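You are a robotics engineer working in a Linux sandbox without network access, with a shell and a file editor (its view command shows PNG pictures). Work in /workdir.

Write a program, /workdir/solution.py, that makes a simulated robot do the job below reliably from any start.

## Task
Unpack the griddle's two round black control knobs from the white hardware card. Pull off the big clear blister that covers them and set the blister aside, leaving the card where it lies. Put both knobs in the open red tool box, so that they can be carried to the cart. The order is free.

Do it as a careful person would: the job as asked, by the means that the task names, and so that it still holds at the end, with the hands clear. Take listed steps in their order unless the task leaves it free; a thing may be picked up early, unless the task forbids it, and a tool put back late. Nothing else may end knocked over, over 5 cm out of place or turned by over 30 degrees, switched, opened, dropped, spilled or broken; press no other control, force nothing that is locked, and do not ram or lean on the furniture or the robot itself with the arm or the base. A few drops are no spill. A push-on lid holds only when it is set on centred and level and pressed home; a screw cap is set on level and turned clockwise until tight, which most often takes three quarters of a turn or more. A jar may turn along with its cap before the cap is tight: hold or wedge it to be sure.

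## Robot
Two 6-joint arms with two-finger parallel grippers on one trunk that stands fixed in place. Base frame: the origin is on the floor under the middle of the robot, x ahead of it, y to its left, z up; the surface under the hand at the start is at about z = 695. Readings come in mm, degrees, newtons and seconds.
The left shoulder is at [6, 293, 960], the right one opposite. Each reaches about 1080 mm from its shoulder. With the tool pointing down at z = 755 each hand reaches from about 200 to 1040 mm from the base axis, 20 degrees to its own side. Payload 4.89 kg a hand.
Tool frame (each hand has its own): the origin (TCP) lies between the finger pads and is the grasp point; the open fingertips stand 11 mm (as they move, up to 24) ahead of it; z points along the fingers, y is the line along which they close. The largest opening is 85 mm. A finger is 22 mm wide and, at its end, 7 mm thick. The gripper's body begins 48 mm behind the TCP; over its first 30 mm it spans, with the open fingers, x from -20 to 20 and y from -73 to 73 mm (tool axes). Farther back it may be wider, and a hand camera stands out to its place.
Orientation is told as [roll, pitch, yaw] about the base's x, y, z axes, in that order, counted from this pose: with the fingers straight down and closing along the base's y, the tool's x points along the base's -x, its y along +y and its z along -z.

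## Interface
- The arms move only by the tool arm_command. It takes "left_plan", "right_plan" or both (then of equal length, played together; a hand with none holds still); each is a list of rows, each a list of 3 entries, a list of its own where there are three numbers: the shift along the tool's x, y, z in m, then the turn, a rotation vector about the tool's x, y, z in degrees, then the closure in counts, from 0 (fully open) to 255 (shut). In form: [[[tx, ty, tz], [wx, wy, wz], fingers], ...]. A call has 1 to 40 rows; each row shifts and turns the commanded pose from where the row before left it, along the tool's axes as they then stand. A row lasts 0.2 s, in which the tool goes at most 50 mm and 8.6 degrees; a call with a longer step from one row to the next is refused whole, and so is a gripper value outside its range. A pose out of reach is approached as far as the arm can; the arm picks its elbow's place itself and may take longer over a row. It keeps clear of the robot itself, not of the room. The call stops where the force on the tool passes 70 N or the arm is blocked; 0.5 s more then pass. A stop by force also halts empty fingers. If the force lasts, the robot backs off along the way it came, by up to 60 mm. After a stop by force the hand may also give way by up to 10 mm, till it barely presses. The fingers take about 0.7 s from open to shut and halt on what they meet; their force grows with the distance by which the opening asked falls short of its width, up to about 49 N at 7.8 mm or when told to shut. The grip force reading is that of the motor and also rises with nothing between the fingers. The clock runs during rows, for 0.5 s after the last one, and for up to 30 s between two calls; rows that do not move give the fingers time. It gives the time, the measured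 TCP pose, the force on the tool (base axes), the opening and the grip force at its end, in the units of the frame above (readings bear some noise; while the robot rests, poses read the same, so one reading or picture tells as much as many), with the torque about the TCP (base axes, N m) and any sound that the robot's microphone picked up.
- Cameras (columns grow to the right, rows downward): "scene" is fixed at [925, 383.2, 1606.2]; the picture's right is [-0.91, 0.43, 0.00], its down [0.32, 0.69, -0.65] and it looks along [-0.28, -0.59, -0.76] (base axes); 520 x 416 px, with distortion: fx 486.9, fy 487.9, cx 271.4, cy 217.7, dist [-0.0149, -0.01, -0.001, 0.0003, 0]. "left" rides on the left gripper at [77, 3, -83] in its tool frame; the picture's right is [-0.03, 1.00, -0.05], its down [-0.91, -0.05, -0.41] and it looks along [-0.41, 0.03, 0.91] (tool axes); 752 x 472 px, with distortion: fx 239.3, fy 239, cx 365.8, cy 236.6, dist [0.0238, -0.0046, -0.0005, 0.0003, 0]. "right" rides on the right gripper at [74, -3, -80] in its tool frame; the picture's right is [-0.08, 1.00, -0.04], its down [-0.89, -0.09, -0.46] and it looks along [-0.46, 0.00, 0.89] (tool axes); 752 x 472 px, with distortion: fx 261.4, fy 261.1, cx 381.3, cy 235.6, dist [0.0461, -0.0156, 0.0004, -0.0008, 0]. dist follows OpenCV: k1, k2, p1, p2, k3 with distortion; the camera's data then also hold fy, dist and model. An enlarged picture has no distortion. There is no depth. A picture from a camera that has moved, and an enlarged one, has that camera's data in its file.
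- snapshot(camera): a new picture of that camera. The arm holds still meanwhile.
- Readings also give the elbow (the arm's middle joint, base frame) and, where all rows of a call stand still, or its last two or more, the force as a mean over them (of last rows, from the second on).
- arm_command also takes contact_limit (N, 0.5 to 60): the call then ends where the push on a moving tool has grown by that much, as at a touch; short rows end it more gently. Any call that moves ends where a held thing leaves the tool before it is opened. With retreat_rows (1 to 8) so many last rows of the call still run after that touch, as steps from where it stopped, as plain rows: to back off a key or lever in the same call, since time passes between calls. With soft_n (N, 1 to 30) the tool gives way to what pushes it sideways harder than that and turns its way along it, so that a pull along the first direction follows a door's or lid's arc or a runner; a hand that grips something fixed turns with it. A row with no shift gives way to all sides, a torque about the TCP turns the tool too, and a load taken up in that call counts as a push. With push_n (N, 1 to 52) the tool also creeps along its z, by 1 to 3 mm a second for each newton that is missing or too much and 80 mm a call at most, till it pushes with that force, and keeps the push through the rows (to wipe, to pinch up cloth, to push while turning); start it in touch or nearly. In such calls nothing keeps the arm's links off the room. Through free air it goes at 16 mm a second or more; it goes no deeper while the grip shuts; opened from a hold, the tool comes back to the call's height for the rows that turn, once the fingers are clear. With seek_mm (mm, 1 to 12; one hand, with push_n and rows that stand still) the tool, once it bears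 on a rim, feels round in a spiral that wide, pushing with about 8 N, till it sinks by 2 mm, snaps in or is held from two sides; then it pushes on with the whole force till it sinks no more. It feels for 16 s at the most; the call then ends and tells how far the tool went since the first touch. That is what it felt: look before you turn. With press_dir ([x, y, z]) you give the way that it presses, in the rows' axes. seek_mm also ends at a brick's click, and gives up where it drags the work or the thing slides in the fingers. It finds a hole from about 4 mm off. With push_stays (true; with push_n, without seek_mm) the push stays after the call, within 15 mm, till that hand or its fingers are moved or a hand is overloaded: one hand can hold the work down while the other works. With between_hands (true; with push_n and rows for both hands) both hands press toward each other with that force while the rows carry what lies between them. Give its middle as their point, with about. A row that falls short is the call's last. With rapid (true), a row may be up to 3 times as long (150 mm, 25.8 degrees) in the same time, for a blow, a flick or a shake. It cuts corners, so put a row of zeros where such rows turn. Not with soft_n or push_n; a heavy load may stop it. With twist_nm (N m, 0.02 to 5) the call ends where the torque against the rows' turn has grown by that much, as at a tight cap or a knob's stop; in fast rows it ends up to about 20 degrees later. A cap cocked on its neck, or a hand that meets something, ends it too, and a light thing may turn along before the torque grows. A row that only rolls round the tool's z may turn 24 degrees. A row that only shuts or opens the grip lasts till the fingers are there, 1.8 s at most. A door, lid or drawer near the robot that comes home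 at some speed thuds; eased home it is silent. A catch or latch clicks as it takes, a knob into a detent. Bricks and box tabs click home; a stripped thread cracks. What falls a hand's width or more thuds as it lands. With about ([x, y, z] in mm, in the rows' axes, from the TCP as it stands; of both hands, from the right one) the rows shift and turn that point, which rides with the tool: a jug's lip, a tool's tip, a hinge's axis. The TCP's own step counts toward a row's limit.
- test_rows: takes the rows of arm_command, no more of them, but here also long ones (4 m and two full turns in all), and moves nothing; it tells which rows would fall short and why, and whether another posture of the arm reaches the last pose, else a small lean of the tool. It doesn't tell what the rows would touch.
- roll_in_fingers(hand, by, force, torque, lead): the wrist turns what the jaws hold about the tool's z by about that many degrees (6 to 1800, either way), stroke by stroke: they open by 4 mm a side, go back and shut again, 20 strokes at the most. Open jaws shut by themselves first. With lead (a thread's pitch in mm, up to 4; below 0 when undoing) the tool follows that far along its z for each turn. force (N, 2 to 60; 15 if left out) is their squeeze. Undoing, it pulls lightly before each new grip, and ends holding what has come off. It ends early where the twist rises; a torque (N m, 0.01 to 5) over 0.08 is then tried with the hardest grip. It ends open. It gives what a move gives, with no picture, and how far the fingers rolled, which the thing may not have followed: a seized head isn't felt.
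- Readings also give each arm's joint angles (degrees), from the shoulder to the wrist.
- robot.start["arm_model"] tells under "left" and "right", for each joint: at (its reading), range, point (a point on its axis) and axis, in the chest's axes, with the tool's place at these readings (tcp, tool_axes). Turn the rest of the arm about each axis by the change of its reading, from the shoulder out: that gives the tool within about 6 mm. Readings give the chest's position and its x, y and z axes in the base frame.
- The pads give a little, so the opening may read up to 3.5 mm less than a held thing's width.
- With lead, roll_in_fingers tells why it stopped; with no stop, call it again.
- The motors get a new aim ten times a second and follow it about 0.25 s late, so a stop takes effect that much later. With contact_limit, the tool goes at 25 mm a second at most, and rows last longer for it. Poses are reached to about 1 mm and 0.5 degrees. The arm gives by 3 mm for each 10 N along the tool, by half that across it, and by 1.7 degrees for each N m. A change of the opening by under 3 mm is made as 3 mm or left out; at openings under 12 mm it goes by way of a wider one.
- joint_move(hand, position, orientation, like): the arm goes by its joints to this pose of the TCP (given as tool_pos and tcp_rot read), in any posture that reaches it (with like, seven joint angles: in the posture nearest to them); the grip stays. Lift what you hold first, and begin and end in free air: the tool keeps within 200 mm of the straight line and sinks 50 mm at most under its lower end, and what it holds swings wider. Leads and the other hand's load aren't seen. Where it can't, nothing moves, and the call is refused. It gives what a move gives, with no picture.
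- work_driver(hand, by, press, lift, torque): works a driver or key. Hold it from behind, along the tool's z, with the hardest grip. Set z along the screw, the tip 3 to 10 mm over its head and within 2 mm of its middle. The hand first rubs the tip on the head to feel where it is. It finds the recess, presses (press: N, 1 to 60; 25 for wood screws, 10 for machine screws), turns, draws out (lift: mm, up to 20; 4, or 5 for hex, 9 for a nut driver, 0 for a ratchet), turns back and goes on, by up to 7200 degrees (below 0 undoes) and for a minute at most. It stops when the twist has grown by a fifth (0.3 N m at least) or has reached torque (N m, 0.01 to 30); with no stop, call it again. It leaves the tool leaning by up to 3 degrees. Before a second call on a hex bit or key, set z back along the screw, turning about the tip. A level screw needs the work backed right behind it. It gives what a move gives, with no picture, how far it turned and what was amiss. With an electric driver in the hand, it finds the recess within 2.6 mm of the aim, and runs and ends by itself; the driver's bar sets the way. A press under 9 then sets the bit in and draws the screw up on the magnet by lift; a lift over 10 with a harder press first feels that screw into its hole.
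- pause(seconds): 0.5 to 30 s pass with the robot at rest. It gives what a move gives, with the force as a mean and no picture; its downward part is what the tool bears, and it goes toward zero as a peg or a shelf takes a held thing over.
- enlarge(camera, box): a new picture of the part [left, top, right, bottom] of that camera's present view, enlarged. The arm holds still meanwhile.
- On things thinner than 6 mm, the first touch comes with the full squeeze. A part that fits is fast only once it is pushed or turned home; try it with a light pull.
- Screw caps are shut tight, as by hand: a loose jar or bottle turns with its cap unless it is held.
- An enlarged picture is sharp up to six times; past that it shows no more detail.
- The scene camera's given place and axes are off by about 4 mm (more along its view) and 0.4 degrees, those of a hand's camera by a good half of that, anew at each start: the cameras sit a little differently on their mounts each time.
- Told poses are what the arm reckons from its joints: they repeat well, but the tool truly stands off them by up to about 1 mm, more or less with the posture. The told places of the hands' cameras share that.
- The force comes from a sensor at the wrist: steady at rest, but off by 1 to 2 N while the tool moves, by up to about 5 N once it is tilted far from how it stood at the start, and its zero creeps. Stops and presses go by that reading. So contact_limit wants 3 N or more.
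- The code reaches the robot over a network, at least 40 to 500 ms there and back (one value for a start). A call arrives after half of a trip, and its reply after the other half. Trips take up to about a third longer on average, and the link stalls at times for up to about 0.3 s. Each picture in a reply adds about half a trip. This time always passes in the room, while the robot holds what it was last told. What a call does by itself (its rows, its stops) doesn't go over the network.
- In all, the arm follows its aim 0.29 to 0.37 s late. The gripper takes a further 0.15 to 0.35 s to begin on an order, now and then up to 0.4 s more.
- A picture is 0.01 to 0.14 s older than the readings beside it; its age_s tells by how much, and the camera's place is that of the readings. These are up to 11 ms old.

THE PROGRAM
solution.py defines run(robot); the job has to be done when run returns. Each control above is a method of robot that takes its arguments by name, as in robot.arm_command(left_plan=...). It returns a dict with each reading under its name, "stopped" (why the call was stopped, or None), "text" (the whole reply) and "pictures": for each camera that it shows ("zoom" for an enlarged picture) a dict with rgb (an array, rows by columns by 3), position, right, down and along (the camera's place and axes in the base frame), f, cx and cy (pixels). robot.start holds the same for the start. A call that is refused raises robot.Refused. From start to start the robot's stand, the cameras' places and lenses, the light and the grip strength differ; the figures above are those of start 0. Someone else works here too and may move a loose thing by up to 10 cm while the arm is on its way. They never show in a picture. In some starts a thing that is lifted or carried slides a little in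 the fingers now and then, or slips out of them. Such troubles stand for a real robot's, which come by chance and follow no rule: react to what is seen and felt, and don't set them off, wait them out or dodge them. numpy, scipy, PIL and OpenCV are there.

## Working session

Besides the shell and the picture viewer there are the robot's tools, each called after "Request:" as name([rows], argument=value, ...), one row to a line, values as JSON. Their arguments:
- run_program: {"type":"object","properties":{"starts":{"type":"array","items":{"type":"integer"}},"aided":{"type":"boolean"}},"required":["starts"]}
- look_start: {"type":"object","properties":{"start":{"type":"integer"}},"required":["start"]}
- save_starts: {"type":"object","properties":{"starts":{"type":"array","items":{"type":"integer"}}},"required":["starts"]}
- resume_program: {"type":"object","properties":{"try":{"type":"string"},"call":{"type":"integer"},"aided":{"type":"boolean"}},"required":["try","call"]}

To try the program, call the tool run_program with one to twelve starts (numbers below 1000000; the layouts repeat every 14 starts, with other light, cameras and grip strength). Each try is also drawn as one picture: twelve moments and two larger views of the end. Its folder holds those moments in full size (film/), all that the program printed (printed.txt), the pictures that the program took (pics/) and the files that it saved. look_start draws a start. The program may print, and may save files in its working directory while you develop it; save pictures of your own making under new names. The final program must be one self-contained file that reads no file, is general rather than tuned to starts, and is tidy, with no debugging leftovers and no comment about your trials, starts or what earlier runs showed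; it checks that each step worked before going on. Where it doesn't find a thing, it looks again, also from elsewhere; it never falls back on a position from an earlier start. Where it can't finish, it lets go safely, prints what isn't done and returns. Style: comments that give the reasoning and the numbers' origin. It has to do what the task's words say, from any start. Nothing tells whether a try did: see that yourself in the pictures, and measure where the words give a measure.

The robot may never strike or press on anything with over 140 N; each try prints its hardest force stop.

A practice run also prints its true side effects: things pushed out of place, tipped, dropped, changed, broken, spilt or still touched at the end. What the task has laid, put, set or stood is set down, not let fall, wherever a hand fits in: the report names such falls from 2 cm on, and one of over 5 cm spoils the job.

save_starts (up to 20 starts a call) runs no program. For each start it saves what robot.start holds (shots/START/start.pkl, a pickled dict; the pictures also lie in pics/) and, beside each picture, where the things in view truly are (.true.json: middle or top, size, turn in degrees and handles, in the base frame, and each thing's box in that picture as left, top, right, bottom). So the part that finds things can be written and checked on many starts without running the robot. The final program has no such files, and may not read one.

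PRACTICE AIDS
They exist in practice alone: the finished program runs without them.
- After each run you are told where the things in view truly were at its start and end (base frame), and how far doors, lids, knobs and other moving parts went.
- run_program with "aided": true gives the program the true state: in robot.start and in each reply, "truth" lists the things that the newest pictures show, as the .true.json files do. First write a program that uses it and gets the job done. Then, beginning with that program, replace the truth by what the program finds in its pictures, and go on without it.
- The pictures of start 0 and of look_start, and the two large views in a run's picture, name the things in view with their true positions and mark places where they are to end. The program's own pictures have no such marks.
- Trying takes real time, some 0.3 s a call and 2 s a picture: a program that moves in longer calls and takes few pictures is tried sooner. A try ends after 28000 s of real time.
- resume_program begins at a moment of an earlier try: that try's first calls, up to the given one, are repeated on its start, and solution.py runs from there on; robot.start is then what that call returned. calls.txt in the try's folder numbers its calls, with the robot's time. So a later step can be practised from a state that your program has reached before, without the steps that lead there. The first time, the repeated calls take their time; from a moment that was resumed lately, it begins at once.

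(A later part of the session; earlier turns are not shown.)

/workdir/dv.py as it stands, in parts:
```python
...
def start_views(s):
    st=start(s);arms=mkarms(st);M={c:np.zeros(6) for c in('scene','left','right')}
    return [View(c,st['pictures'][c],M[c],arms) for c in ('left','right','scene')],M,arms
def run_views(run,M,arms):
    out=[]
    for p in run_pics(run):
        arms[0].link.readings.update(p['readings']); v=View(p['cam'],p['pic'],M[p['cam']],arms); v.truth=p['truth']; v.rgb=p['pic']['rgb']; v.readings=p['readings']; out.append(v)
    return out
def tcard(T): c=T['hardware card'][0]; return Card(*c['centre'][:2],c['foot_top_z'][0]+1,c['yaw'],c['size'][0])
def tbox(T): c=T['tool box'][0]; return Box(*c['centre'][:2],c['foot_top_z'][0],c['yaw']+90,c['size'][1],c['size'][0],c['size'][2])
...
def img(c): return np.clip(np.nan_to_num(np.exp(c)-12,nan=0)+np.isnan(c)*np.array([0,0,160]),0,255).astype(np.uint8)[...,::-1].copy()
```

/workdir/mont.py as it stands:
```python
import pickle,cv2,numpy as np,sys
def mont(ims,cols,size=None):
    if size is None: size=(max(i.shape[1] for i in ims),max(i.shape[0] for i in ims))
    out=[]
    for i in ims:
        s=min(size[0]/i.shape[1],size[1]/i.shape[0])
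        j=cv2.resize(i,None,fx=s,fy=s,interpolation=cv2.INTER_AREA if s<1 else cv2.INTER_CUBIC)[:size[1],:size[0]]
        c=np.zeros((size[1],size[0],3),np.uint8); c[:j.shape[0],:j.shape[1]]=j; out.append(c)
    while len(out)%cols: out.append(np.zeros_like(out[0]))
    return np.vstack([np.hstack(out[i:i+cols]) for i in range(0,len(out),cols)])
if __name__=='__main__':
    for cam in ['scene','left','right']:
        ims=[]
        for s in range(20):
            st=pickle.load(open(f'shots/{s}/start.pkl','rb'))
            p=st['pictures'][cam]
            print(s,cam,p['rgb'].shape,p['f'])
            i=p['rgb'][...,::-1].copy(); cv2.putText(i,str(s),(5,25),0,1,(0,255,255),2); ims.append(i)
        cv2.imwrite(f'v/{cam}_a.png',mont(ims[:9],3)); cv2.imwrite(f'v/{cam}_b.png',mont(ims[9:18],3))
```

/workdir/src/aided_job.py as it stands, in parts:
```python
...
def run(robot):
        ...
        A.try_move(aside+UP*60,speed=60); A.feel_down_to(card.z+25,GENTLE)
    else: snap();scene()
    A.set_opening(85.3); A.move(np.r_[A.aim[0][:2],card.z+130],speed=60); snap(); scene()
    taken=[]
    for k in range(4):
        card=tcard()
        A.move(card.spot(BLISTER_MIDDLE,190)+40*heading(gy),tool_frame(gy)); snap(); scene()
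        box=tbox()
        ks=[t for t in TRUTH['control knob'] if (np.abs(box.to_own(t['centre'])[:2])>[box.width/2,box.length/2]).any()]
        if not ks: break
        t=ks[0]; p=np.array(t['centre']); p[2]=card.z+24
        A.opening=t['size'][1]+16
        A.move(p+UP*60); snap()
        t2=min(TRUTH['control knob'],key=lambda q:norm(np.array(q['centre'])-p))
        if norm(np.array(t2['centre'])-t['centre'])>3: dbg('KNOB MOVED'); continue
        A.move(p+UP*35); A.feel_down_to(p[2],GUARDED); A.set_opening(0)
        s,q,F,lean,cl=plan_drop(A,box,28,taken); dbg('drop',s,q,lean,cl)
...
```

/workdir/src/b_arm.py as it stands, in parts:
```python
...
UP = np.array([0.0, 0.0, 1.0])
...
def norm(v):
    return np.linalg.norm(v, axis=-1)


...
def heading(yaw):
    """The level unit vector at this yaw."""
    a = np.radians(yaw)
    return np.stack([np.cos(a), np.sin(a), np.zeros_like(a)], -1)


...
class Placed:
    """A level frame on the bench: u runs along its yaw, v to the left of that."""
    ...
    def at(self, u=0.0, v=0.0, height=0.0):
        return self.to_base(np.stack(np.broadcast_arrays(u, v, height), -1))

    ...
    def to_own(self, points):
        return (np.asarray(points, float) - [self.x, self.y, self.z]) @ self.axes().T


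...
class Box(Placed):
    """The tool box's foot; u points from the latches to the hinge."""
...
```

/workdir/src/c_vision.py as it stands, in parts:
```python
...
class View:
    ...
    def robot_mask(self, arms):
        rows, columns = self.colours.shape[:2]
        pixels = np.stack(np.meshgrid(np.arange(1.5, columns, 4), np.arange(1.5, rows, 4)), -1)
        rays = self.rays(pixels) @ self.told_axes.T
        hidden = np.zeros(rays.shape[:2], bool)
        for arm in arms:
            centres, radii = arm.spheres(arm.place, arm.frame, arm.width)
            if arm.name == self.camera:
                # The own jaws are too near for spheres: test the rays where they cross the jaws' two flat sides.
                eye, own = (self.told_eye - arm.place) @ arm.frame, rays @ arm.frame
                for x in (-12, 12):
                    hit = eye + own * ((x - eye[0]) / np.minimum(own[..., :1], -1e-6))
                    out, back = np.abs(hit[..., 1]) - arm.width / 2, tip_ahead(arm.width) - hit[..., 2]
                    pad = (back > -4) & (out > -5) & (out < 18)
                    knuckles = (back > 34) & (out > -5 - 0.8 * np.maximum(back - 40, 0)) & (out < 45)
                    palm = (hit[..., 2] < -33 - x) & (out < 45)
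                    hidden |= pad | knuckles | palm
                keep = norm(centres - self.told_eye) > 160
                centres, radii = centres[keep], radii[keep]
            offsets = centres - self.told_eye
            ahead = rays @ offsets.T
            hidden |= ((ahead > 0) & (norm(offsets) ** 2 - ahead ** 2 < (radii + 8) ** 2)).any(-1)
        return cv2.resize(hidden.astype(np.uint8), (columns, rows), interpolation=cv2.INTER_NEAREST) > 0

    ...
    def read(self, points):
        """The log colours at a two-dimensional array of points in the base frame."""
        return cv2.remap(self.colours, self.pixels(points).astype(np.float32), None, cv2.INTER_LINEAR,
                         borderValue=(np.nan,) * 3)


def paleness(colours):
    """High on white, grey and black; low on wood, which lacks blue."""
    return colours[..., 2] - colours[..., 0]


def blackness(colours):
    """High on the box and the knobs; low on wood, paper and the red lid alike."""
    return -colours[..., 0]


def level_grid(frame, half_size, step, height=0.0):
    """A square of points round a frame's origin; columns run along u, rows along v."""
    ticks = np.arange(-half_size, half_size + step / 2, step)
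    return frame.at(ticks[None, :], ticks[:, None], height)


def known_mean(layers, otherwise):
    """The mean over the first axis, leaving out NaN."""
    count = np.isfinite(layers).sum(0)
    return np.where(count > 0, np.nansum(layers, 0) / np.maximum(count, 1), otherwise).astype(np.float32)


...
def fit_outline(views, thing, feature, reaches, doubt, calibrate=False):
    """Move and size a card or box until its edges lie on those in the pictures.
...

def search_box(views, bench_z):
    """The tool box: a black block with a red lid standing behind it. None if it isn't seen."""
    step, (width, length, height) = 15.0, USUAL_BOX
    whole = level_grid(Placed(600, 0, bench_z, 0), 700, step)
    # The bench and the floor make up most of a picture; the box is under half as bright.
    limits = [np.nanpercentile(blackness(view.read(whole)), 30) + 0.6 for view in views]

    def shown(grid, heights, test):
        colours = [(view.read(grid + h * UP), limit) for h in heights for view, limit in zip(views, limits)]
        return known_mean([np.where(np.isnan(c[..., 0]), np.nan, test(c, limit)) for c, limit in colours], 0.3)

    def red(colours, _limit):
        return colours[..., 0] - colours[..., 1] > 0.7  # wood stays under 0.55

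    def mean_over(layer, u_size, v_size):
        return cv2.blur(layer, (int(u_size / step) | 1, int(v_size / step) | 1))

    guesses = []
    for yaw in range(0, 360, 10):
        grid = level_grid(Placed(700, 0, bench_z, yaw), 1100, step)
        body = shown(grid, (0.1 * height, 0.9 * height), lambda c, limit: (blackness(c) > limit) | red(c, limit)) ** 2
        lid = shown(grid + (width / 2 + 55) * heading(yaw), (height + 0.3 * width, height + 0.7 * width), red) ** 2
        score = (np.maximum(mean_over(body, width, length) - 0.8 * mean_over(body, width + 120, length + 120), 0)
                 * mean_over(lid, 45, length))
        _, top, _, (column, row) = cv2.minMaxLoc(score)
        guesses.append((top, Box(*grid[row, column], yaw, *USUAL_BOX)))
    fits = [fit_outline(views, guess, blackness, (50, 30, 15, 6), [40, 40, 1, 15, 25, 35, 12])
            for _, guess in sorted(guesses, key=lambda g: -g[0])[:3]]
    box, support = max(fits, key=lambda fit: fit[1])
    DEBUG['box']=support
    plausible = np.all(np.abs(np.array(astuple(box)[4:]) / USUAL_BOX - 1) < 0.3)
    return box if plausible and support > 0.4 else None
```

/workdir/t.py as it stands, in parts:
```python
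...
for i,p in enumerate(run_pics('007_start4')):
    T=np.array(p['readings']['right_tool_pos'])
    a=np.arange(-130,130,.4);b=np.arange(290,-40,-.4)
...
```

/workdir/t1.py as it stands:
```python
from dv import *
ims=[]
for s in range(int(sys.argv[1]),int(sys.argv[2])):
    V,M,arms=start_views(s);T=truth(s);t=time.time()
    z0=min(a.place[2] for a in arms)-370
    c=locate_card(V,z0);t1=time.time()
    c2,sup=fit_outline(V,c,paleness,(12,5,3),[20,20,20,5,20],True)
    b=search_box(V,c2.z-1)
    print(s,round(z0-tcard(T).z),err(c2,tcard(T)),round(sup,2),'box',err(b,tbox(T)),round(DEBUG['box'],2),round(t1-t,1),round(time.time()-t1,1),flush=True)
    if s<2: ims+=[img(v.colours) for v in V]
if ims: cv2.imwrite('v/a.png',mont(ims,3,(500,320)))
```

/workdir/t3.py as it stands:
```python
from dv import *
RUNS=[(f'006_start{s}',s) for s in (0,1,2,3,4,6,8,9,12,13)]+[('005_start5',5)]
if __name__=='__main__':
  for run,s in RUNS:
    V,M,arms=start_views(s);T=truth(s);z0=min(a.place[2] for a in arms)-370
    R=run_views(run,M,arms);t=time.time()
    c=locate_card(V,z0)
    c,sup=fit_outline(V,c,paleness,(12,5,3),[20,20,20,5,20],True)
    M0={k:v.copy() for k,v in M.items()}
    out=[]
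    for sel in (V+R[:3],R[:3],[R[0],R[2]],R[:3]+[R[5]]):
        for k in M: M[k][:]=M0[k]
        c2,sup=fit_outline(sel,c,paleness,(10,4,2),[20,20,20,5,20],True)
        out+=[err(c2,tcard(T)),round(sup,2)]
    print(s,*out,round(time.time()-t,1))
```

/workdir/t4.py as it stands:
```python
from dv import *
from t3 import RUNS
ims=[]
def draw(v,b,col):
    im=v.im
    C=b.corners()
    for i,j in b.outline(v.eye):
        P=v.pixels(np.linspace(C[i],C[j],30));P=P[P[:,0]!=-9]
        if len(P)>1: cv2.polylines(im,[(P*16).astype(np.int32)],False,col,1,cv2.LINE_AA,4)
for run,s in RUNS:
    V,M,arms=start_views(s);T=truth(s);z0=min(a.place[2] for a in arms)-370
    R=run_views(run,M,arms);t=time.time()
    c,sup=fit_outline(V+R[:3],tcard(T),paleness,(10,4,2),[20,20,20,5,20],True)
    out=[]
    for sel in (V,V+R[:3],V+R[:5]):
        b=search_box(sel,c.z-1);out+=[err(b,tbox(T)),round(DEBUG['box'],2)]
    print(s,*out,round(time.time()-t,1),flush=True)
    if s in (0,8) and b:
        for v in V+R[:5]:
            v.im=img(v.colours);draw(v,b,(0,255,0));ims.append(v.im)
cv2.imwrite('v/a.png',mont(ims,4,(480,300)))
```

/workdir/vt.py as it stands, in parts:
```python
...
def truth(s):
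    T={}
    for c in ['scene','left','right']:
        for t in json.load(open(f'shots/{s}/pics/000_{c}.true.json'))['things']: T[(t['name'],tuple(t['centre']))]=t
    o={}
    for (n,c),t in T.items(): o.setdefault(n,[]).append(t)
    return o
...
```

View /workdir/v/a.png

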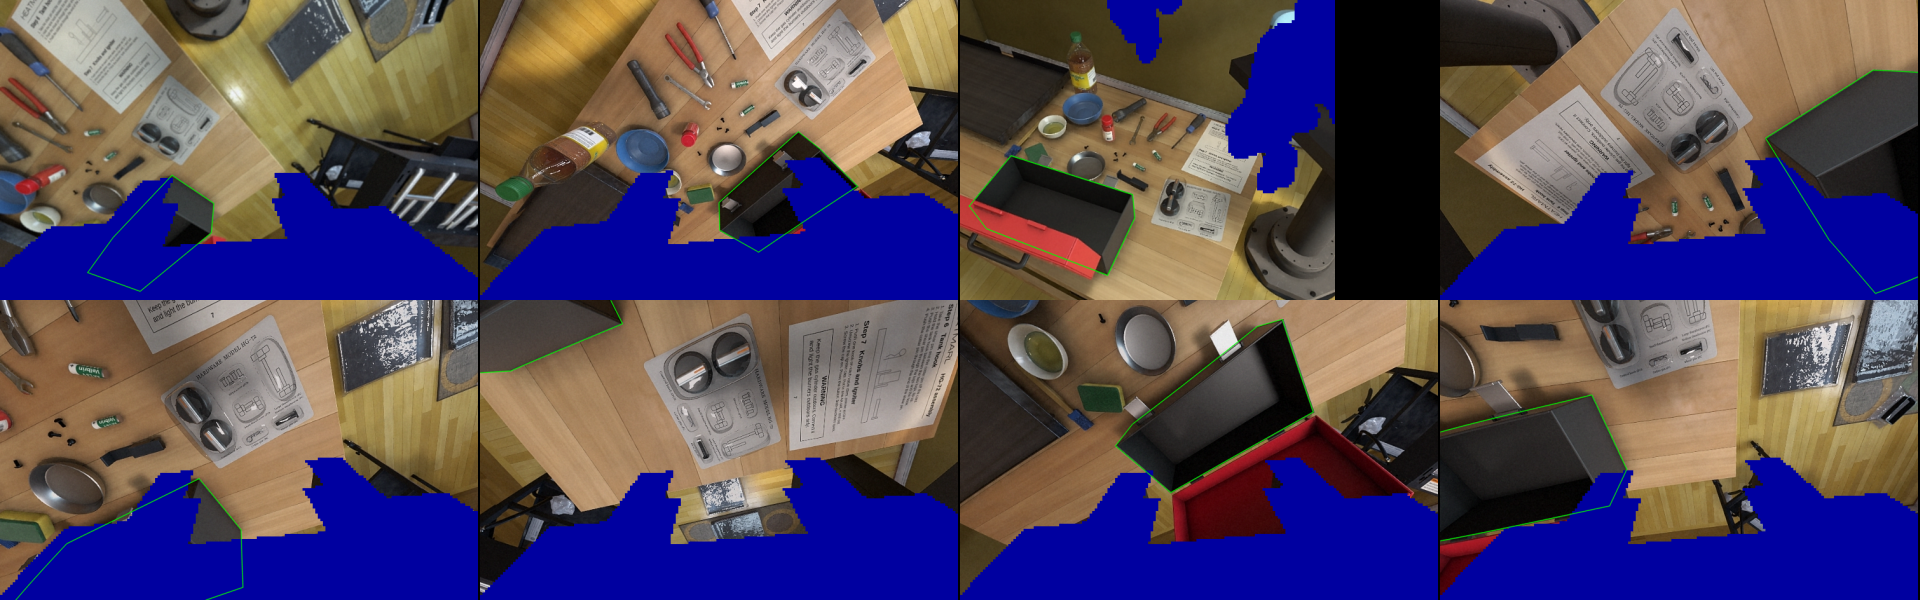

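```bash
cd /workdir && sed -i 's/palm = (hit\[..., 2\] < -33 - x) & (out < 45)/palm = (hit[..., 2] < -47) \& (out < 45)/' src/c_vision.py && cat > t5.py <<'E'
from dv import *
ims=[]
for s in (7,8,9,16,18,13,3,1):
    V,M,arms=start_views(s);T=truth(s);z=tcard(T).z
    whole = level_grid(Placed(600, 0, z, 0), 700, 15)
    v=V[2];c=v.colours;lim=np.nanpercentile(blackness(v.read(whole)), 30) + 0.6
    card=tcard(T);ring=v.read(card.at(np.linspace(-.5,.5,20)[None]*card.length,-np.linspace(.45,.6,5)[:,None]*card.length));wood=np.nanmedian(ring,(0,1))
    face=np.nanmedian(v.read(level_grid(card,80,5)),(0,1))
    print(s,np.round(wood,2),np.round(face,2),round(lim,2))
    im=img(c);ims.append(im.copy());im[blackness(c)>lim]=(255,0,0);im[c[...,0]-c[...,1]>.7]=(0,255,255);ims.append(im)
cv2.imwrite('v/a.png',mont(ims,4,(420,336)))
E
python t5.py
```

```text
7 [5.58 5.35 5.13] [5.46 5.41 5.36] -4.59
8 [5.49 5.3  5.16] [5.44 5.38 5.44] -4.72
9 [5.4  5.26 5.03] [4.96 4.92 4.92] -4.33
16 [5.56 5.49 5.26] [5.55 5.57 5.48] -4.56
18 [5.43 5.26 5.06] [5.29 5.33 5.34] -4.54
13 [5.52 5.24 5.04] [5.15 5.   4.92] -4.61
3 [5.47 5.23 4.93] [5.39 5.37 5.33] -4.72
1 [5.26 5.   4.66] [5.16 5.08 5.02] -4.41
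```

View /workdir/v/a.png

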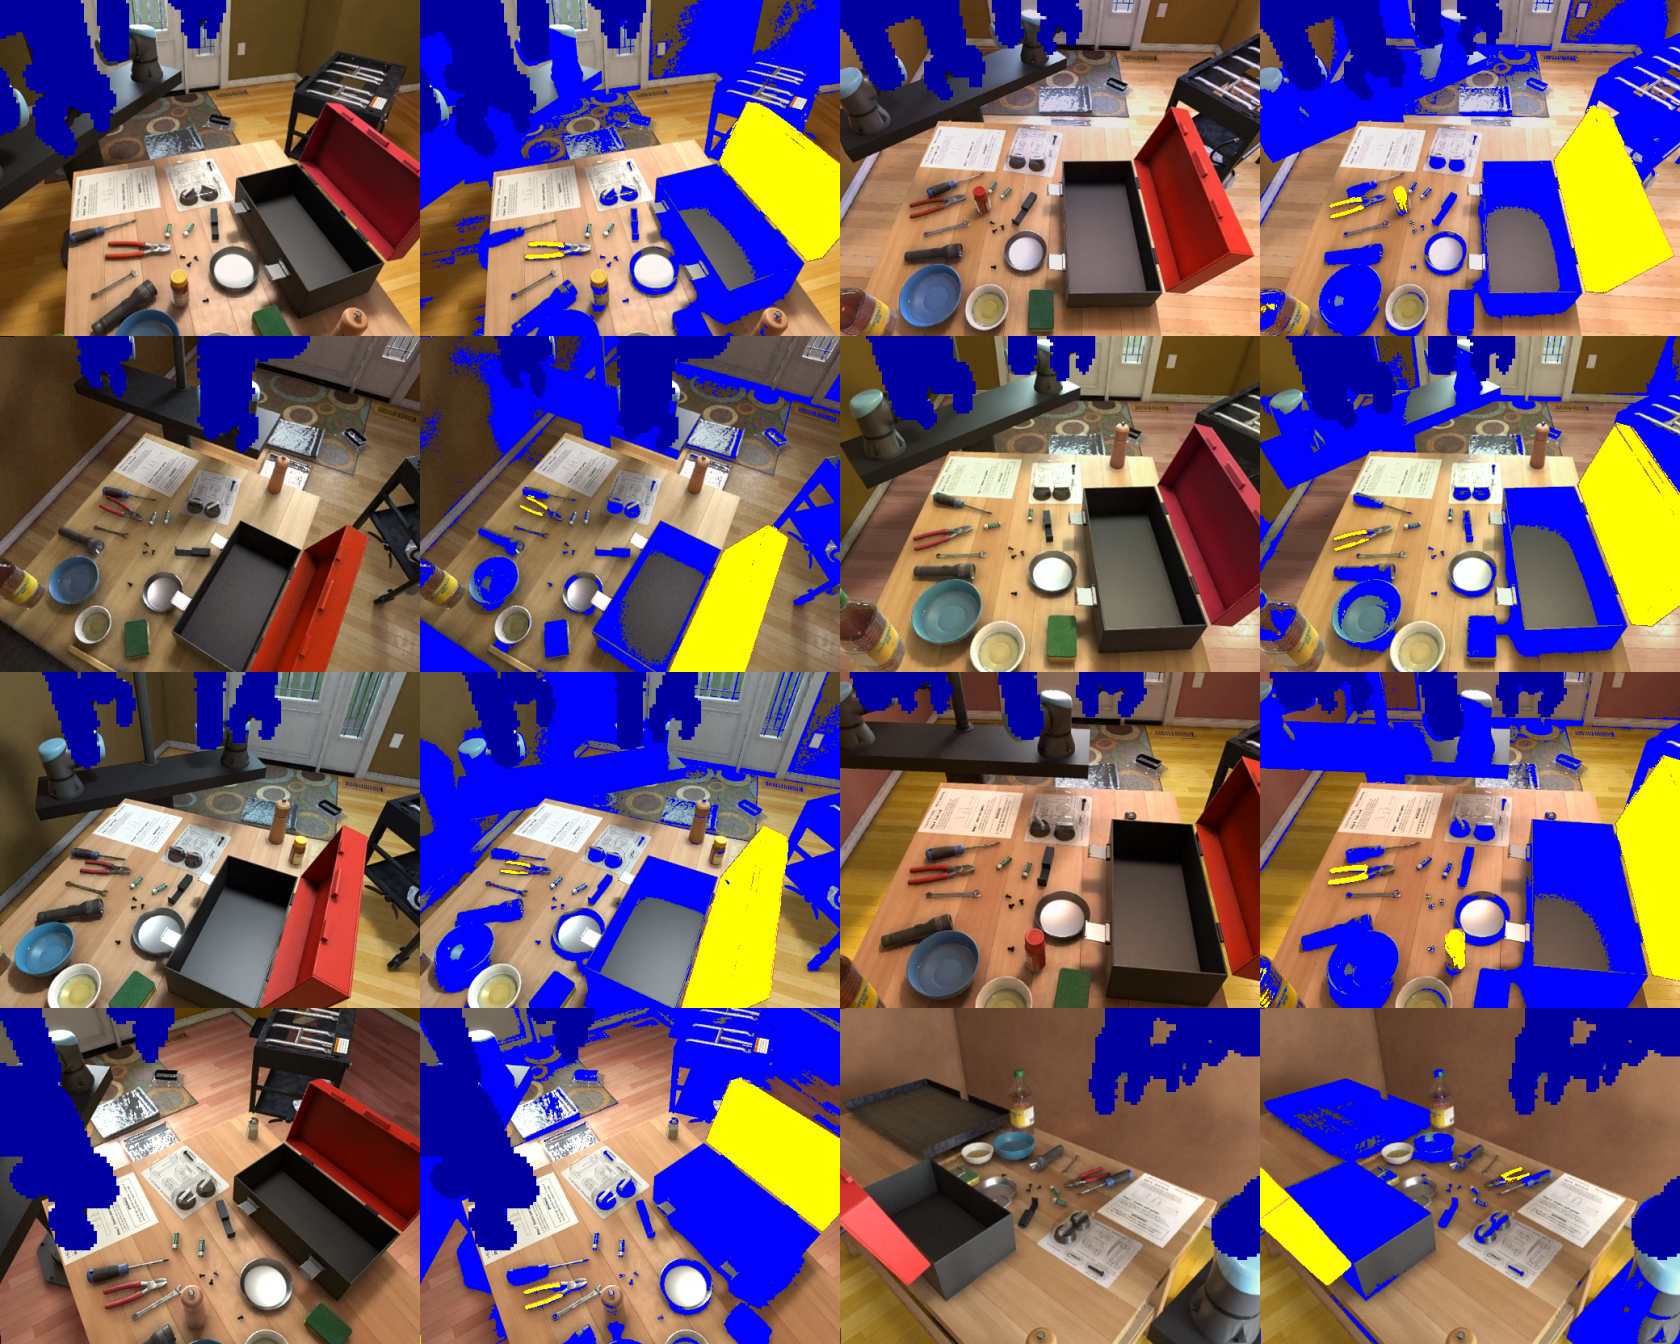

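```bash
cd /workdir && python - <<'E'
s=open('src/c_vision.py').read()
i=s.index('def search_box')
s=s[:i]+'''def search_box(views, bench_z):
    """The tool box: a black block with a red lid standing behind it. None if it isn't seen."""
    step, (width, length, height) = 15.0, USUAL_BOX
    whole = level_grid(Placed(600, 0, bench_z, 0), 700, step)
    woods = [wood_colour(view.read(whole)) for view in views]

    def lid_like(colours):
        return colours[..., 0] - colours[..., 1] > 0.4

    def body_like(colours):
        # Half as bright as wood, or grey where it mirrors a lamp. Behind the lid, it can't be told.
        return np.where(lid_like(colours), 0.5, (blackness(colours) > 0.7) | (paleness(colours) > 0.15))

    def shown(grid, heights, test):
        layers = [view.read(grid + h * UP) - wood for h in heights for view, wood in zip(views, woods)]
        return known_mean([np.where(np.isnan(layer[..., 0]), np.nan, test(layer)) for layer in layers], 0.3) ** 2

    def mean_over(layer, u_size, v_size):
        return cv2.blur(layer, (int(u_size / step) | 1, int(v_size / step) | 1))

    guesses = []
    for yaw in range(0, 360, 10):
        grid = level_grid(Placed(700, 0, bench_z, yaw), 1100, step)
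        body = shown(grid, (0.1 * height, 0.9 * height), body_like)
        # The lid's middle plane stands some 55 mm behind the hinge.
        lid = shown(grid + (width / 2 + 55) * heading(yaw), (height + 0.3 * width, height + 0.7 * width), lid_like)
        block = mean_over(body, width, length) - 0.8 * mean_over(body, width + 120, length + 120)
        _, top, _, (column, row) = cv2.minMaxLoc(np.maximum(block, 0) * mean_over(lid, 45, length))
        guesses.append((top, Box(*grid[row, column], yaw, *USUAL_BOX)))
    fits = [fit_outline(views, guess, blackness, (50, 30, 15, 6), [40, 40, 1, 15, 25, 35, 12])
            for _, guess in sorted(guesses, key=lambda g: -g[0])[:4]]
    box, support = max(fits, key=lambda fit: fit[1])
    DEBUG['box']=support
    plausible = np.all(np.abs(np.array(astuple(box)[4:]) / USUAL_BOX - 1) < 0.3)
    return box if plausible and support > 0.6 else None


'''
s=s.replace('''def level_grid(''','''def wood_colour(colours):
    """The usual colour in the brighter half of a patch that is mostly bench and floor."""
    seen = colours[np.isfinite(colours[..., 0])]
    return np.median(seen[seen[:, 0] >= np.median(seen[:, 0])], 0) if len(seen) else np.full(3, np.nan)


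def level_grid(''',1)
open('src/c_vision.py','w').write(s)
E
(python t4.py > v/o1.txt &  python t1.py 0 20 | sed 's/.*box/box/' ; wait; cat v/o1.txt)
```

```text
box [1.1, -2.0, 2.1, 0.3, -17.0, 0.3, -7.5] 0.86 1.3 1.5
box [4.1, -2.5, -2.9, -0.1, -17.9, 0.8, -8.2] 0.82 1.3 1.3
box [-1.9, 4.4, 3.5, -0.1, -20.8, -5.3, -9.1] 0.96 1.3 1.2
box [1.3, 1.6, 0.5, 0.7, -19.4, -6.8, -3.5] 0.91 1.5 1.4
box [1.4, -0.6, -0.8, -0.1, -19.5, -1.3, -9.5] 0.89 1.3 1.3
box [0.3, 2.2, 6.6, 0.2, -18.6, -4.7, -7.9] 0.82 1.3 1.6
box [-0.2, -0.3, 0.1, 0.1, -16.3, -2.2, -10.2] 0.95 1.3 1.4
box [2.0, -0.9, -1.5, -0.4, -17.3, -2.1, -5.7] 0.97 1.3 1.2
box [-0.5, -0.1, -1.3, 0.2, -20.8, -0.2, -6.7] 0.87 1.5 1.3
box [2.3, 12.7, -3.8, -0.0, -19.6, -22.2, -9.8] 0.89 1.3 1.4
box [3.5, 1.1, -3.8, 0.7, -17.6, -4.7, -7.7] 0.95 1.3 1.3
box [0.7, 0.8, -0.9, -0.1, -18.4, -1.0, -6.5] 0.89 1.4 1.4
box [6.7, 3.3, -3.3, 0.7, -18.3, -0.4, -7.0] 0.99 1.3 1.3
box [-1.0, -0.9, 3.4, -0.4, -18.1, -0.5, -11.3] 0.85 1.4 1.7
box [0.7, 0.5, 0.4, 0.3, -18.6, -2.2, -6.0] 0.85 1.4 1.5
box [-10.5, 15.1, -3.5, -0.7, -33.7, -22.9, 8.0] 0.72 1.4 1.4
box [3.1, -4.0, -1.7, 0.3, -19.6, 0.0, -4.8] 0.88 1.5 1.4
box [-0.5, -4.9, -2.5, -0.4, -19.1, 0.3, -3.4] 0.83 1.3 1.4
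box [-1.1, -4.2, -1.5, 0.2, -22.0, 1.3, -8.5] 0.9 1.3 1.3
box [0.3, -2.4, 0.8, 0.9, -29.9, -3.5, -4.4] 0.71 1.4 1.5
0 [0.5, -0.1, 2.6, 0.3, -18.1, -0.5, -6.8] 0.86 [0.7, -0.2, 2.8, 0.3, -17.4, -0.3, -7.3] 0.89 [0.7, -0.5, 2.7, 0.3, -16.9, -0.1, -7.9] 0.87 7.1
1 [3.9, -1.4, -2.6, -0.1, -17.9, 0.2, -8.1] 0.82 [3.7, -1.6, -2.4, -0.2, -17.9, 0.5, -8.6] 0.85 [3.0, -2.7, -2.1, -0.4, -17.8, 2.4, -9.4] 0.85 6.3
2 [-0.0, 3.1, -1.4, -0.2, -19.1, -4.7, -8.2] 0.96 [-0.1, 2.9, -1.2, -0.1, -19.0, -5.3, -8.2] 0.97 [0.2, 2.5, -1.7, -0.1, -19.4, -5.9, -7.6] 0.94 6.4
3 [1.7, 0.9, 1.0, 0.6, -19.2, -7.7, -3.0] 0.9 [2.0, 1.6, 1.2, 0.5, -19.3, -7.0, -4.2] 0.93 [1.1, 0.5, 1.3, 0.4, -18.8, -5.0, -4.8] 0.92 6.8
4 [1.2, -0.4, -2.1, -0.2, -19.0, -1.6, -9.1] 0.89 [1.9, -0.9, -2.0, 0.2, -19.2, -0.5, -9.9] 0.9 [1.6, -0.6, -1.6, 0.2, -18.8, -0.4, -8.4] 0.83 6.6
6 [0.6, -0.3, 0.8, 0.1, -16.6, -2.2, -10.1] 0.95 [0.9, -0.3, 1.2, -0.0, -17.0, -2.1, -10.5] 0.96 [0.2, -1.1, 1.5, 0.2, -18.0, -0.7, -8.5] 0.95 6.9
8 [1.2, -0.4, -1.0, 0.0, -21.4, -0.2, -6.8] 0.87 [0.3, -0.3, -0.7, 0.2, -19.3, -0.2, -7.1] 0.83 [0.2, -0.1, -0.1, 0.4, -19.5, 0.7, -8.0] 0.88 6.6
9 [1.4, 12.0, 0.3, -0.0, -19.7, -23.5, -10.4] 0.91 [1.9, 11.9, 0.5, 0.0, -20.0, -24.1, -9.8] 0.94 [2.1, 10.6, 1.0, 0.1, -18.3, -21.9, -9.0] 0.92 8.3
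12 [4.9, 1.5, -1.0, 0.7, -19.4, -1.2, -7.1] 0.99 [4.8, 1.6, -1.1, 0.8, -18.2, -1.5, -7.0] 0.89 [3.4, 1.2, -0.7, 0.4, -19.2, -0.8, -8.9] 0.93 7.0
13 [-0.9, -0.3, 3.6, -0.3, -18.3, -0.5, -11.2] 0.85 [-0.4, -0.1, 3.9, -0.4, -19.1, 0.1, -11.8] 0.86 [-0.3, -0.3, 3.8, -0.4, -19.1, 0.2, -10.6] 0.89 7.4
5 [0.4, -0.3, 4.4, 0.0, -17.3, -4.0, -7.1] 0.82 [0.4, -0.2, 4.6, 0.1, -17.4, -3.2, -7.2] 0.85 [0.9, -1.2, 4.3, 0.3, -18.1, -0.7, -7.3] 0.85 6.7
```

```bash
cd /workdir && cat > t6.py <<'E'
from dv import *
from t3 import RUNS
ims=[]
for run,s in RUNS:
    V,M,arms=start_views(s);T=truth(s);b=tbox(T)
    R=run_views(run,M,arms)
    for i,v in enumerate(R):
        ks=[t for t in v.truth or [] if t['name']=='control knob' and (np.abs(b.to_own(t['centre'])[:2])<[b.width/2,b.length/2]).all() and t['centre'][2]<b.z+50]
        if ks and (v.camera!='scene') and np.isfinite(v.read(np.array([[ks[-1]['centre']]],float))).all():
            print(s,i,[(np.round(b.to_own(t['centre'])).tolist(),t['tilt']) for t in ks])
            im=v.rgb[...,::-1].copy();cv2.putText(im,f'{s}:{i}',(5,25),0,1,(0,255,255),2);ims.append(im)
cv2.imwrite('v/a.png',mont(ims[:16],4,(470,295)))
E
python t6.py
```

```text
0 18 [([3.0, 100.0, 23.0], 0)]
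0 19 [([3.0, 100.0, 23.0], 0)]
0 22 [([3.0, 100.0, 23.0], 0)]
0 24 [([3.0, 100.0, 23.0], 0), ([-9.0, 6.0, 23.0], 0)]
0 25 [([3.0, 100.0, 23.0], 0), ([-9.0, 6.0, 23.0], 0)]
1 18 [([14.0, 80.0, 26.0], 0)]
1 22 [([14.0, 80.0, 26.0], 0)]
1 24 [([14.0, 80.0, 26.0], 0), ([17.0, -16.0, 26.0], 0)]
2 18 [([1.0, 118.0, 24.0], 0)]
2 22 [([1.0, 118.0, 24.0], 0)]
2 24 [([4.0, 115.0, 24.0], 0), ([-42.0, 22.0, 24.0], 0)]
2 25 [([4.0, 115.0, 24.0], 0), ([-42.0, 22.0, 24.0], 0)]
3 18 [([12.0, 106.0, 25.0], 0)]
3 22 [([12.0, 106.0, 25.0], 0)]
3 24 [([13.0, 103.0, 25.0], 0), ([-57.0, -6.0, 25.0], 0)]
3 25 [([13.0, 103.0, 25.0], 0), ([-57.0, -6.0, 25.0], 0)]
4 18 [([-12.0, 69.0, 25.0], 0)]
6 18 [([4.0, 118.0, 25.0], 0)]
6 22 [([4.0, 118.0, 25.0], 0)]
6 24 [([4.0, 118.0, 25.0], 0), ([3.0, 22.0, 25.0], 0)]
8 16 [([-16.0, 74.0, 24.0], 0)]
8 21 [([-16.0, 74.0, 24.0], 0)]
9 18 [([22.0, 91.0, 26.0], 0)]
9 22 [([22.0, 91.0, 26.0], 0)]
9 24 [([22.0, 91.0, 26.0], 0), ([22.0, -6.0, 26.0], 0)]
12 18 [([16.0, 106.0, 26.0], 0)]
12 19 [([16.0, 106.0, 26.0], 0)]
12 22 [([16.0, 106.0, 26.0], 0)]
12 24 [([16.0, 106.0, 26.0], 0), ([14.0, 11.0, 26.0], 0)]
13 18 [([21.0, 107.0, 26.0], 0)]
13 22 [([21.0, 107.0, 26.0], 0)]
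13 24 [([21.0, 107.0, 26.0], 0), ([22.0, 11.0, 26.0], 0)]
5 16 [([53.0, 48.0, 23.0], 142)]
5 21 [([53.0, 48.0, 23.0], 142)]
5 23 [([71.0, 36.0, 23.0], 142), ([20.0, 85.0, 23.0], 0)]
```

View /workdir/v/a.png

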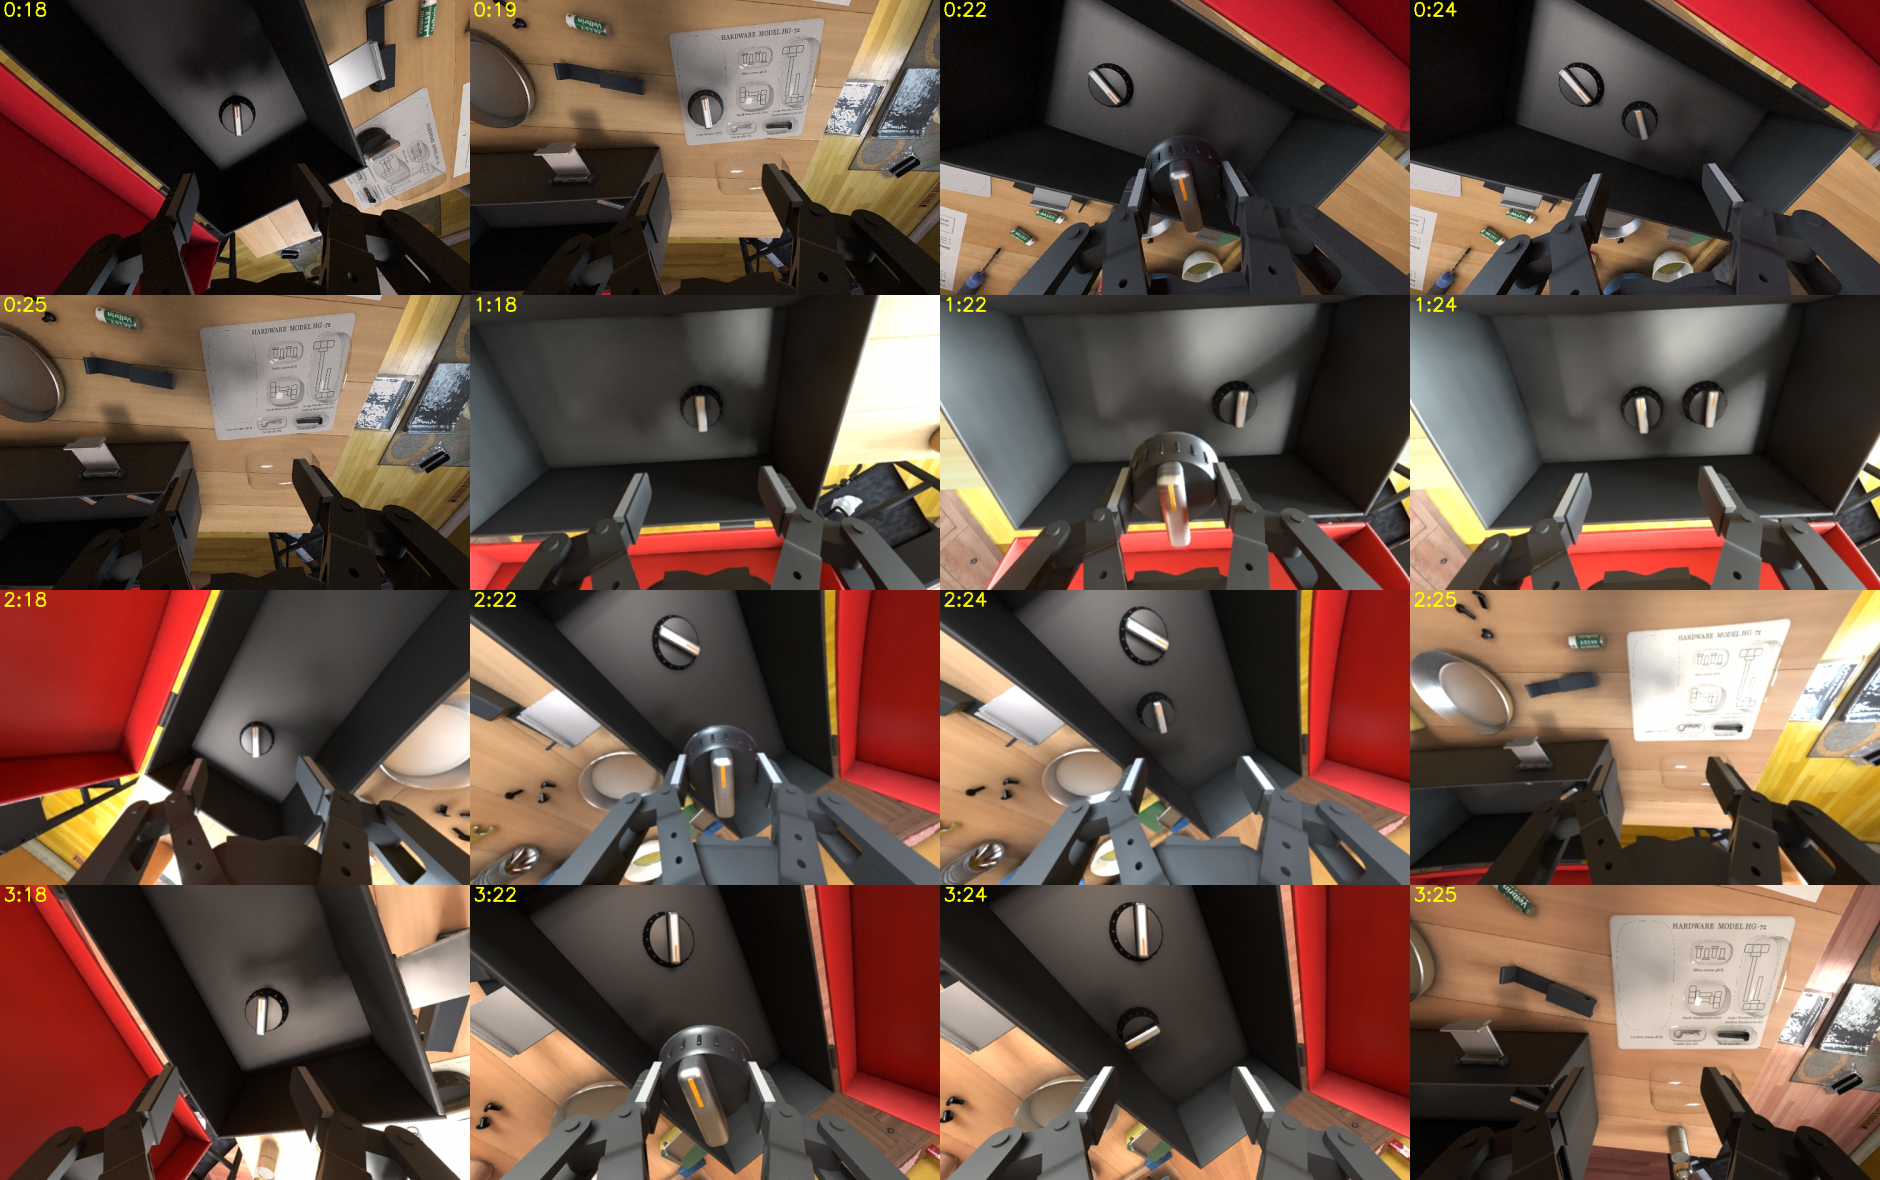

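```bash
cd /workdir && cat > src/d_more.py <<'E'
# --------------------------------------------------------------------------
# Finding the knobs and bare bench
# --------------------------------------------------------------------------

def shifted(layer, right, down):
    """For each cell, the layer's value so many cells away."""
    matrix = np.array([[1, 0, -right], [0, 1, -down]], float)
    return cv2.warpAffine(layer, matrix, layer.shape[::-1], borderValue=np.nan)


def search_knobs(view, around, half_size, diameter, on_black=False):
    """The feet of the knobs that one view shows in a square on a level surface, the clearest first.

    A knob is a circle of the right size along which the picture brightens
    outward. On anything but the box's black floor, it is also dark as a whole.
    """
    step = 1.5
    radius = diameter / 2 / step
    # Seen aslant, the outline of the conical skirt is centred some 8 mm above its foot.
    grid = level_grid(around, half_size + diameter, step, 8)
    brightness = ndimage.gaussian_filter(view.read(grid).max(-1), 0.8)
    down, right = np.gradient(brightness)
    clear_edge = 0.025 if on_black else 0.12
    rims, contrasts = [], []
    for x, y, _ in heading(np.arange(0, 360, 10.0)):
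        # An edge that crosses the circle counts against it.
        outward = np.clip((x * right + y * down - 0.7 * np.abs(y * right - x * down)) / clear_edge, 0, 1)
        rims.append(np.max([shifted(outward, x * r, y * r) for r in radius + np.arange(-2, 3.1)], 0))
        contrasts.append(shifted(brightness, 1.3 * x * radius, 1.3 * y * radius)
                         - shifted(brightness, 0.75 * x * radius, 0.75 * y * radius))
    score = ndimage.gaussian_filter(np.nan_to_num(rims, nan=0.3).mean(0), 1)
    if not on_black:
        score[known_mean(contrasts, 0) < 0.5] = 0
    knobs = []
    DEBUG['knob'] = []
    while score.max() > DEBUG.get('thr', 0.5):
        foot = grid[np.unravel_index(score.argmax(), score.shape)] - 8 * UP
        knobs.append(foot)
        DEBUG['knob'].append(float(score.max()))
        score[norm(grid - foot) < 0.8 * diameter] = 0
    return knobs


E
cat > t7.py <<'E'
from dv import *
from t3 import RUNS
DEBUG['thr']=.3
for run,s in RUNS:
    V,M,arms=start_views(s);T=truth(s);b=tbox(T)
    R=run_views(run,M,arms)
    c,sup=fit_outline(V+R[:3],tcard(T),paleness,(10,4,2),[20,20,20,5,20],True);c.z=tcard(T).z
    o=[]
    for i,v in enumerate(R):
        if v.camera=='scene' or i<12: continue
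        ks=[t for t in v.truth or [] if t['name']=='control knob']
        tcp=np.array(v.readings[v.camera+'_tool_pos'])
        inbox=(np.abs(b.to_own(tcp)[:2])<[b.width/2,b.length/2]).all()
        t=time.time()
        K=search_knobs(v,replace(b,z=b.z+4) if inbox else c,200,KNOB_DIAMETER*c.length,inbox)
        r=[]
        for k,sc in zip(K,DEBUG['knob']):
            if inbox and (np.abs(b.to_own(k)[:2])>[b.width/2-30,b.length/2-25]).any(): continue
            d=min([norm((k-t_['centre'])[:2]) for t_ in ks]+[999]);r.append(f'{sc:.2f}/{d:.0f}')
        o.append(f"{i}{'B' if inbox else 'c'}:"+','.join(r[:4]))
    print(s,*o,round(time.time()-t,2))
E
python t7.py
```

```text
0 13c:0.94/1,0.90/2,0.51/139,0.41/107 15c:0.83/1,0.76/11,0.53/123,0.52/242 16B:0.82/58,0.73/46,0.69/84,0.34/133 18B:0.91/2,0.71/80,0.45/114,0.44/98 19c:0.91/2,0.56/312,0.47/105,0.43/121 21c:0.88/2,0.51/236,0.47/138,0.46/269 22B:0.93/2,0.72/56,0.59/71,0.51/99 24B:0.93/3,0.91/1,0.55/105,0.45/64 25c:0.48/105 0.15
1 13c:0.92/1,0.88/4,0.54/167,0.50/146 15c:0.82/1,0.76/11,0.53/164,0.52/295 16B:0.76/69,0.43/44,0.38/104,0.38/43 18B:0.87/1,0.42/52,0.41/52,0.39/103 19c:0.92/1,0.53/167,0.50/146,0.44/305 21c:0.88/1,0.60/142,0.55/166,0.49/150 22B:0.91/1,0.73/73,0.58/51,0.49/11 24B:0.90/1,0.87/1,0.55/66,0.48/56 25c:0.55/275,0.50/222,0.44/545,0.43/150 0.19
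2 13c:0.92/1,0.91/2,0.46/144,0.39/324 15c:0.84/1,0.77/9,0.44/126,0.30/71 16B:0.67/52,0.58/6,0.57/49,0.51/81 18B:0.89/1,0.52/97,0.43/50,0.35/86 19c:0.92/2,0.48/122,0.44/330,0.35/329 21c:0.89/1,0.48/147,0.43/104 22B:0.90/1,0.62/51,0.61/133,0.53/127 24B:0.89/1,0.77/1,0.48/47,0.47/209 25c:0.47/557,0.46/121,0.35/95,0.33/94 0.2
3 13c:1.00/2,0.93/2,0.50/134,0.39/239 15c:0.90/3,0.74/5,0.48/266,0.47/164 16B:0.73/49,0.45/71,0.35/239,0.35/78 18B:0.91/1,0.70/99,0.42/53,0.40/114 19c:0.93/2,0.50/120,0.39/97,0.39/166 21c:0.91/2,0.55/260,0.50/162,0.44/104 22B:0.95/0,0.60/56,0.58/151,0.54/116 24B:0.95/2,0.73/10,0.54/50,0.37/55 25c:0.50/122,0.39/98,0.39/364,0.38/180 0.18
4 13c:0.93/2,0.92/3,0.52/175,0.45/378 15c:0.84/0,0.75/11,0.50/164,0.49/163 16B:0.77/65,0.70/27,0.59/106,0.53/81 18B:0.89/3,0.65/80,0.54/115,0.44/54 19c:0.92/1,0.56/124,0.44/107,0.42/88 21c:0.88/1,0.52/130,0.47/121,0.46/148 0.19
6 13c:0.93/1,0.89/2,0.57/196,0.56/329 15c:0.80/0,0.72/12,0.57/142,0.53/167 16B:0.79/66,0.74/86,0.65/32,0.60/92 18B:0.74/83,0.72/1,0.71/75,0.57/93 19c:0.88/3,0.56/330,0.53/176,0.50/133 21c:0.84/1,0.68/138,0.53/174,0.43/147 22B:0.79/60,0.72/112,0.71/45,0.70/16 24B:0.86/59,0.81/2,0.80/2,0.71/111 25c:0.56/519,0.53/295,0.50/255,0.45/117 0.17
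8 13c:0.99/2,0.93/3,0.50/341,0.50/174 15c:0.91/1,0.79/7,0.47/174,0.44/138 16B:0.94/1,0.59/54,0.49/97,0.48/108 18c:0.93/3,0.50/174,0.50/340,0.48/339 20c:0.91/1,0.59/174,0.44/149,0.41/135 21B:0.87/10,0.77/54,0.62/57,0.58/29 0.39
9 13c:0.95/2,0.90/0,0.53/337,0.45/169 15c:0.81/2,0.71/15,0.47/278,0.43/45 16B:0.74/65,0.72/42,0.63/55,0.54/92 18B:0.82/2,0.72/83,0.63/50,0.59/71 19c:0.91/1,0.54/330,0.43/329,0.42/156 21c:0.84/2,0.54/276,0.51/152 22B:0.84/9,0.70/12,0.64/55,0.55/80 24B:0.89/1,0.86/5,0.75/45,0.67/88 25c:0.54/582,0.42/402,0.42/604,0.41/106 0.2
12 13c:0.92/2,0.52/327,0.49/380,0.48/151 15c:0.86/2,0.76/12,0.54/143,0.43/273 16B:0.84/65,0.71/32,0.61/70,0.61/70 18B:0.93/0,0.63/94,0.59/56,0.58/93 19c:0.93/1,0.52/326,0.48/141,0.44/165 21c:0.89/1,0.46/169,0.44/323,0.42/157 22B:0.91/2,0.84/72,0.68/51,0.64/181 24B:0.92/2,0.91/2,0.67/56,0.65/184 25c:0.53/544,0.46/152,0.44/202,0.41/51 0.17
13 13c:0.96/1,0.93/1,0.53/338,0.47/183 15c:0.85/3,0.74/5,0.53/142,0.41/174 16B:0.63/83,0.61/31,0.58/99,0.47/153 18B:0.92/2,0.65/99,0.47/109,0.45/57 19c:0.93/2,0.53/341,0.45/132,0.42/339 21c:0.90/4,0.48/188,0.47/163,0.41/117 22B:0.94/3,0.75/71,0.66/43,0.61/186 24B:0.94/2,0.90/1,0.62/186,0.59/54 25c:0.53/573,0.43/139,0.41/314,0.41/593 0.18
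5 13c:1.00/1,0.93/1,0.53/175,0.45/323 15c:0.84/2,0.74/6,0.48/116,0.30/244 16B:0.73/10,0.52/55,0.39/98,0.38/129 18c:0.93/2,0.54/169,0.46/334,0.39/114 20c:0.89/4,0.54/112,0.51/148,0.41/157 21B:0.77/25,0.70/20,0.44/58,0.40/79 23B:0.89/2,0.69/15,0.49/79,0.47/244 24c:0.52/131,0.45/577,0.44/68,0.39/602 0.16
```

```bash
cd /workdir && cat > t8.py <<'E'
from dv import *
from t3 import RUNS
ims=[]
for run,s in RUNS:
    if s not in (2,6,9,13,12): continue
    V,M,arms=start_views(s);T=truth(s);b=tbox(T)
    R=run_views(run,M,arms)
    c,sup=fit_outline(V+R[:3],tcard(T),paleness,(10,4,2),[20,20,20,5,20],True)
    g=level_grid(Placed(*c.at(0,-120),c.yaw),260,2)
    for v in V+R[:3]+[R[4]]: ims.append(img(v.read(g))[::-1])
cv2.imwrite('v/a.png',mont(ims,7))
E
python t8.py
```

```text
(no output)
```

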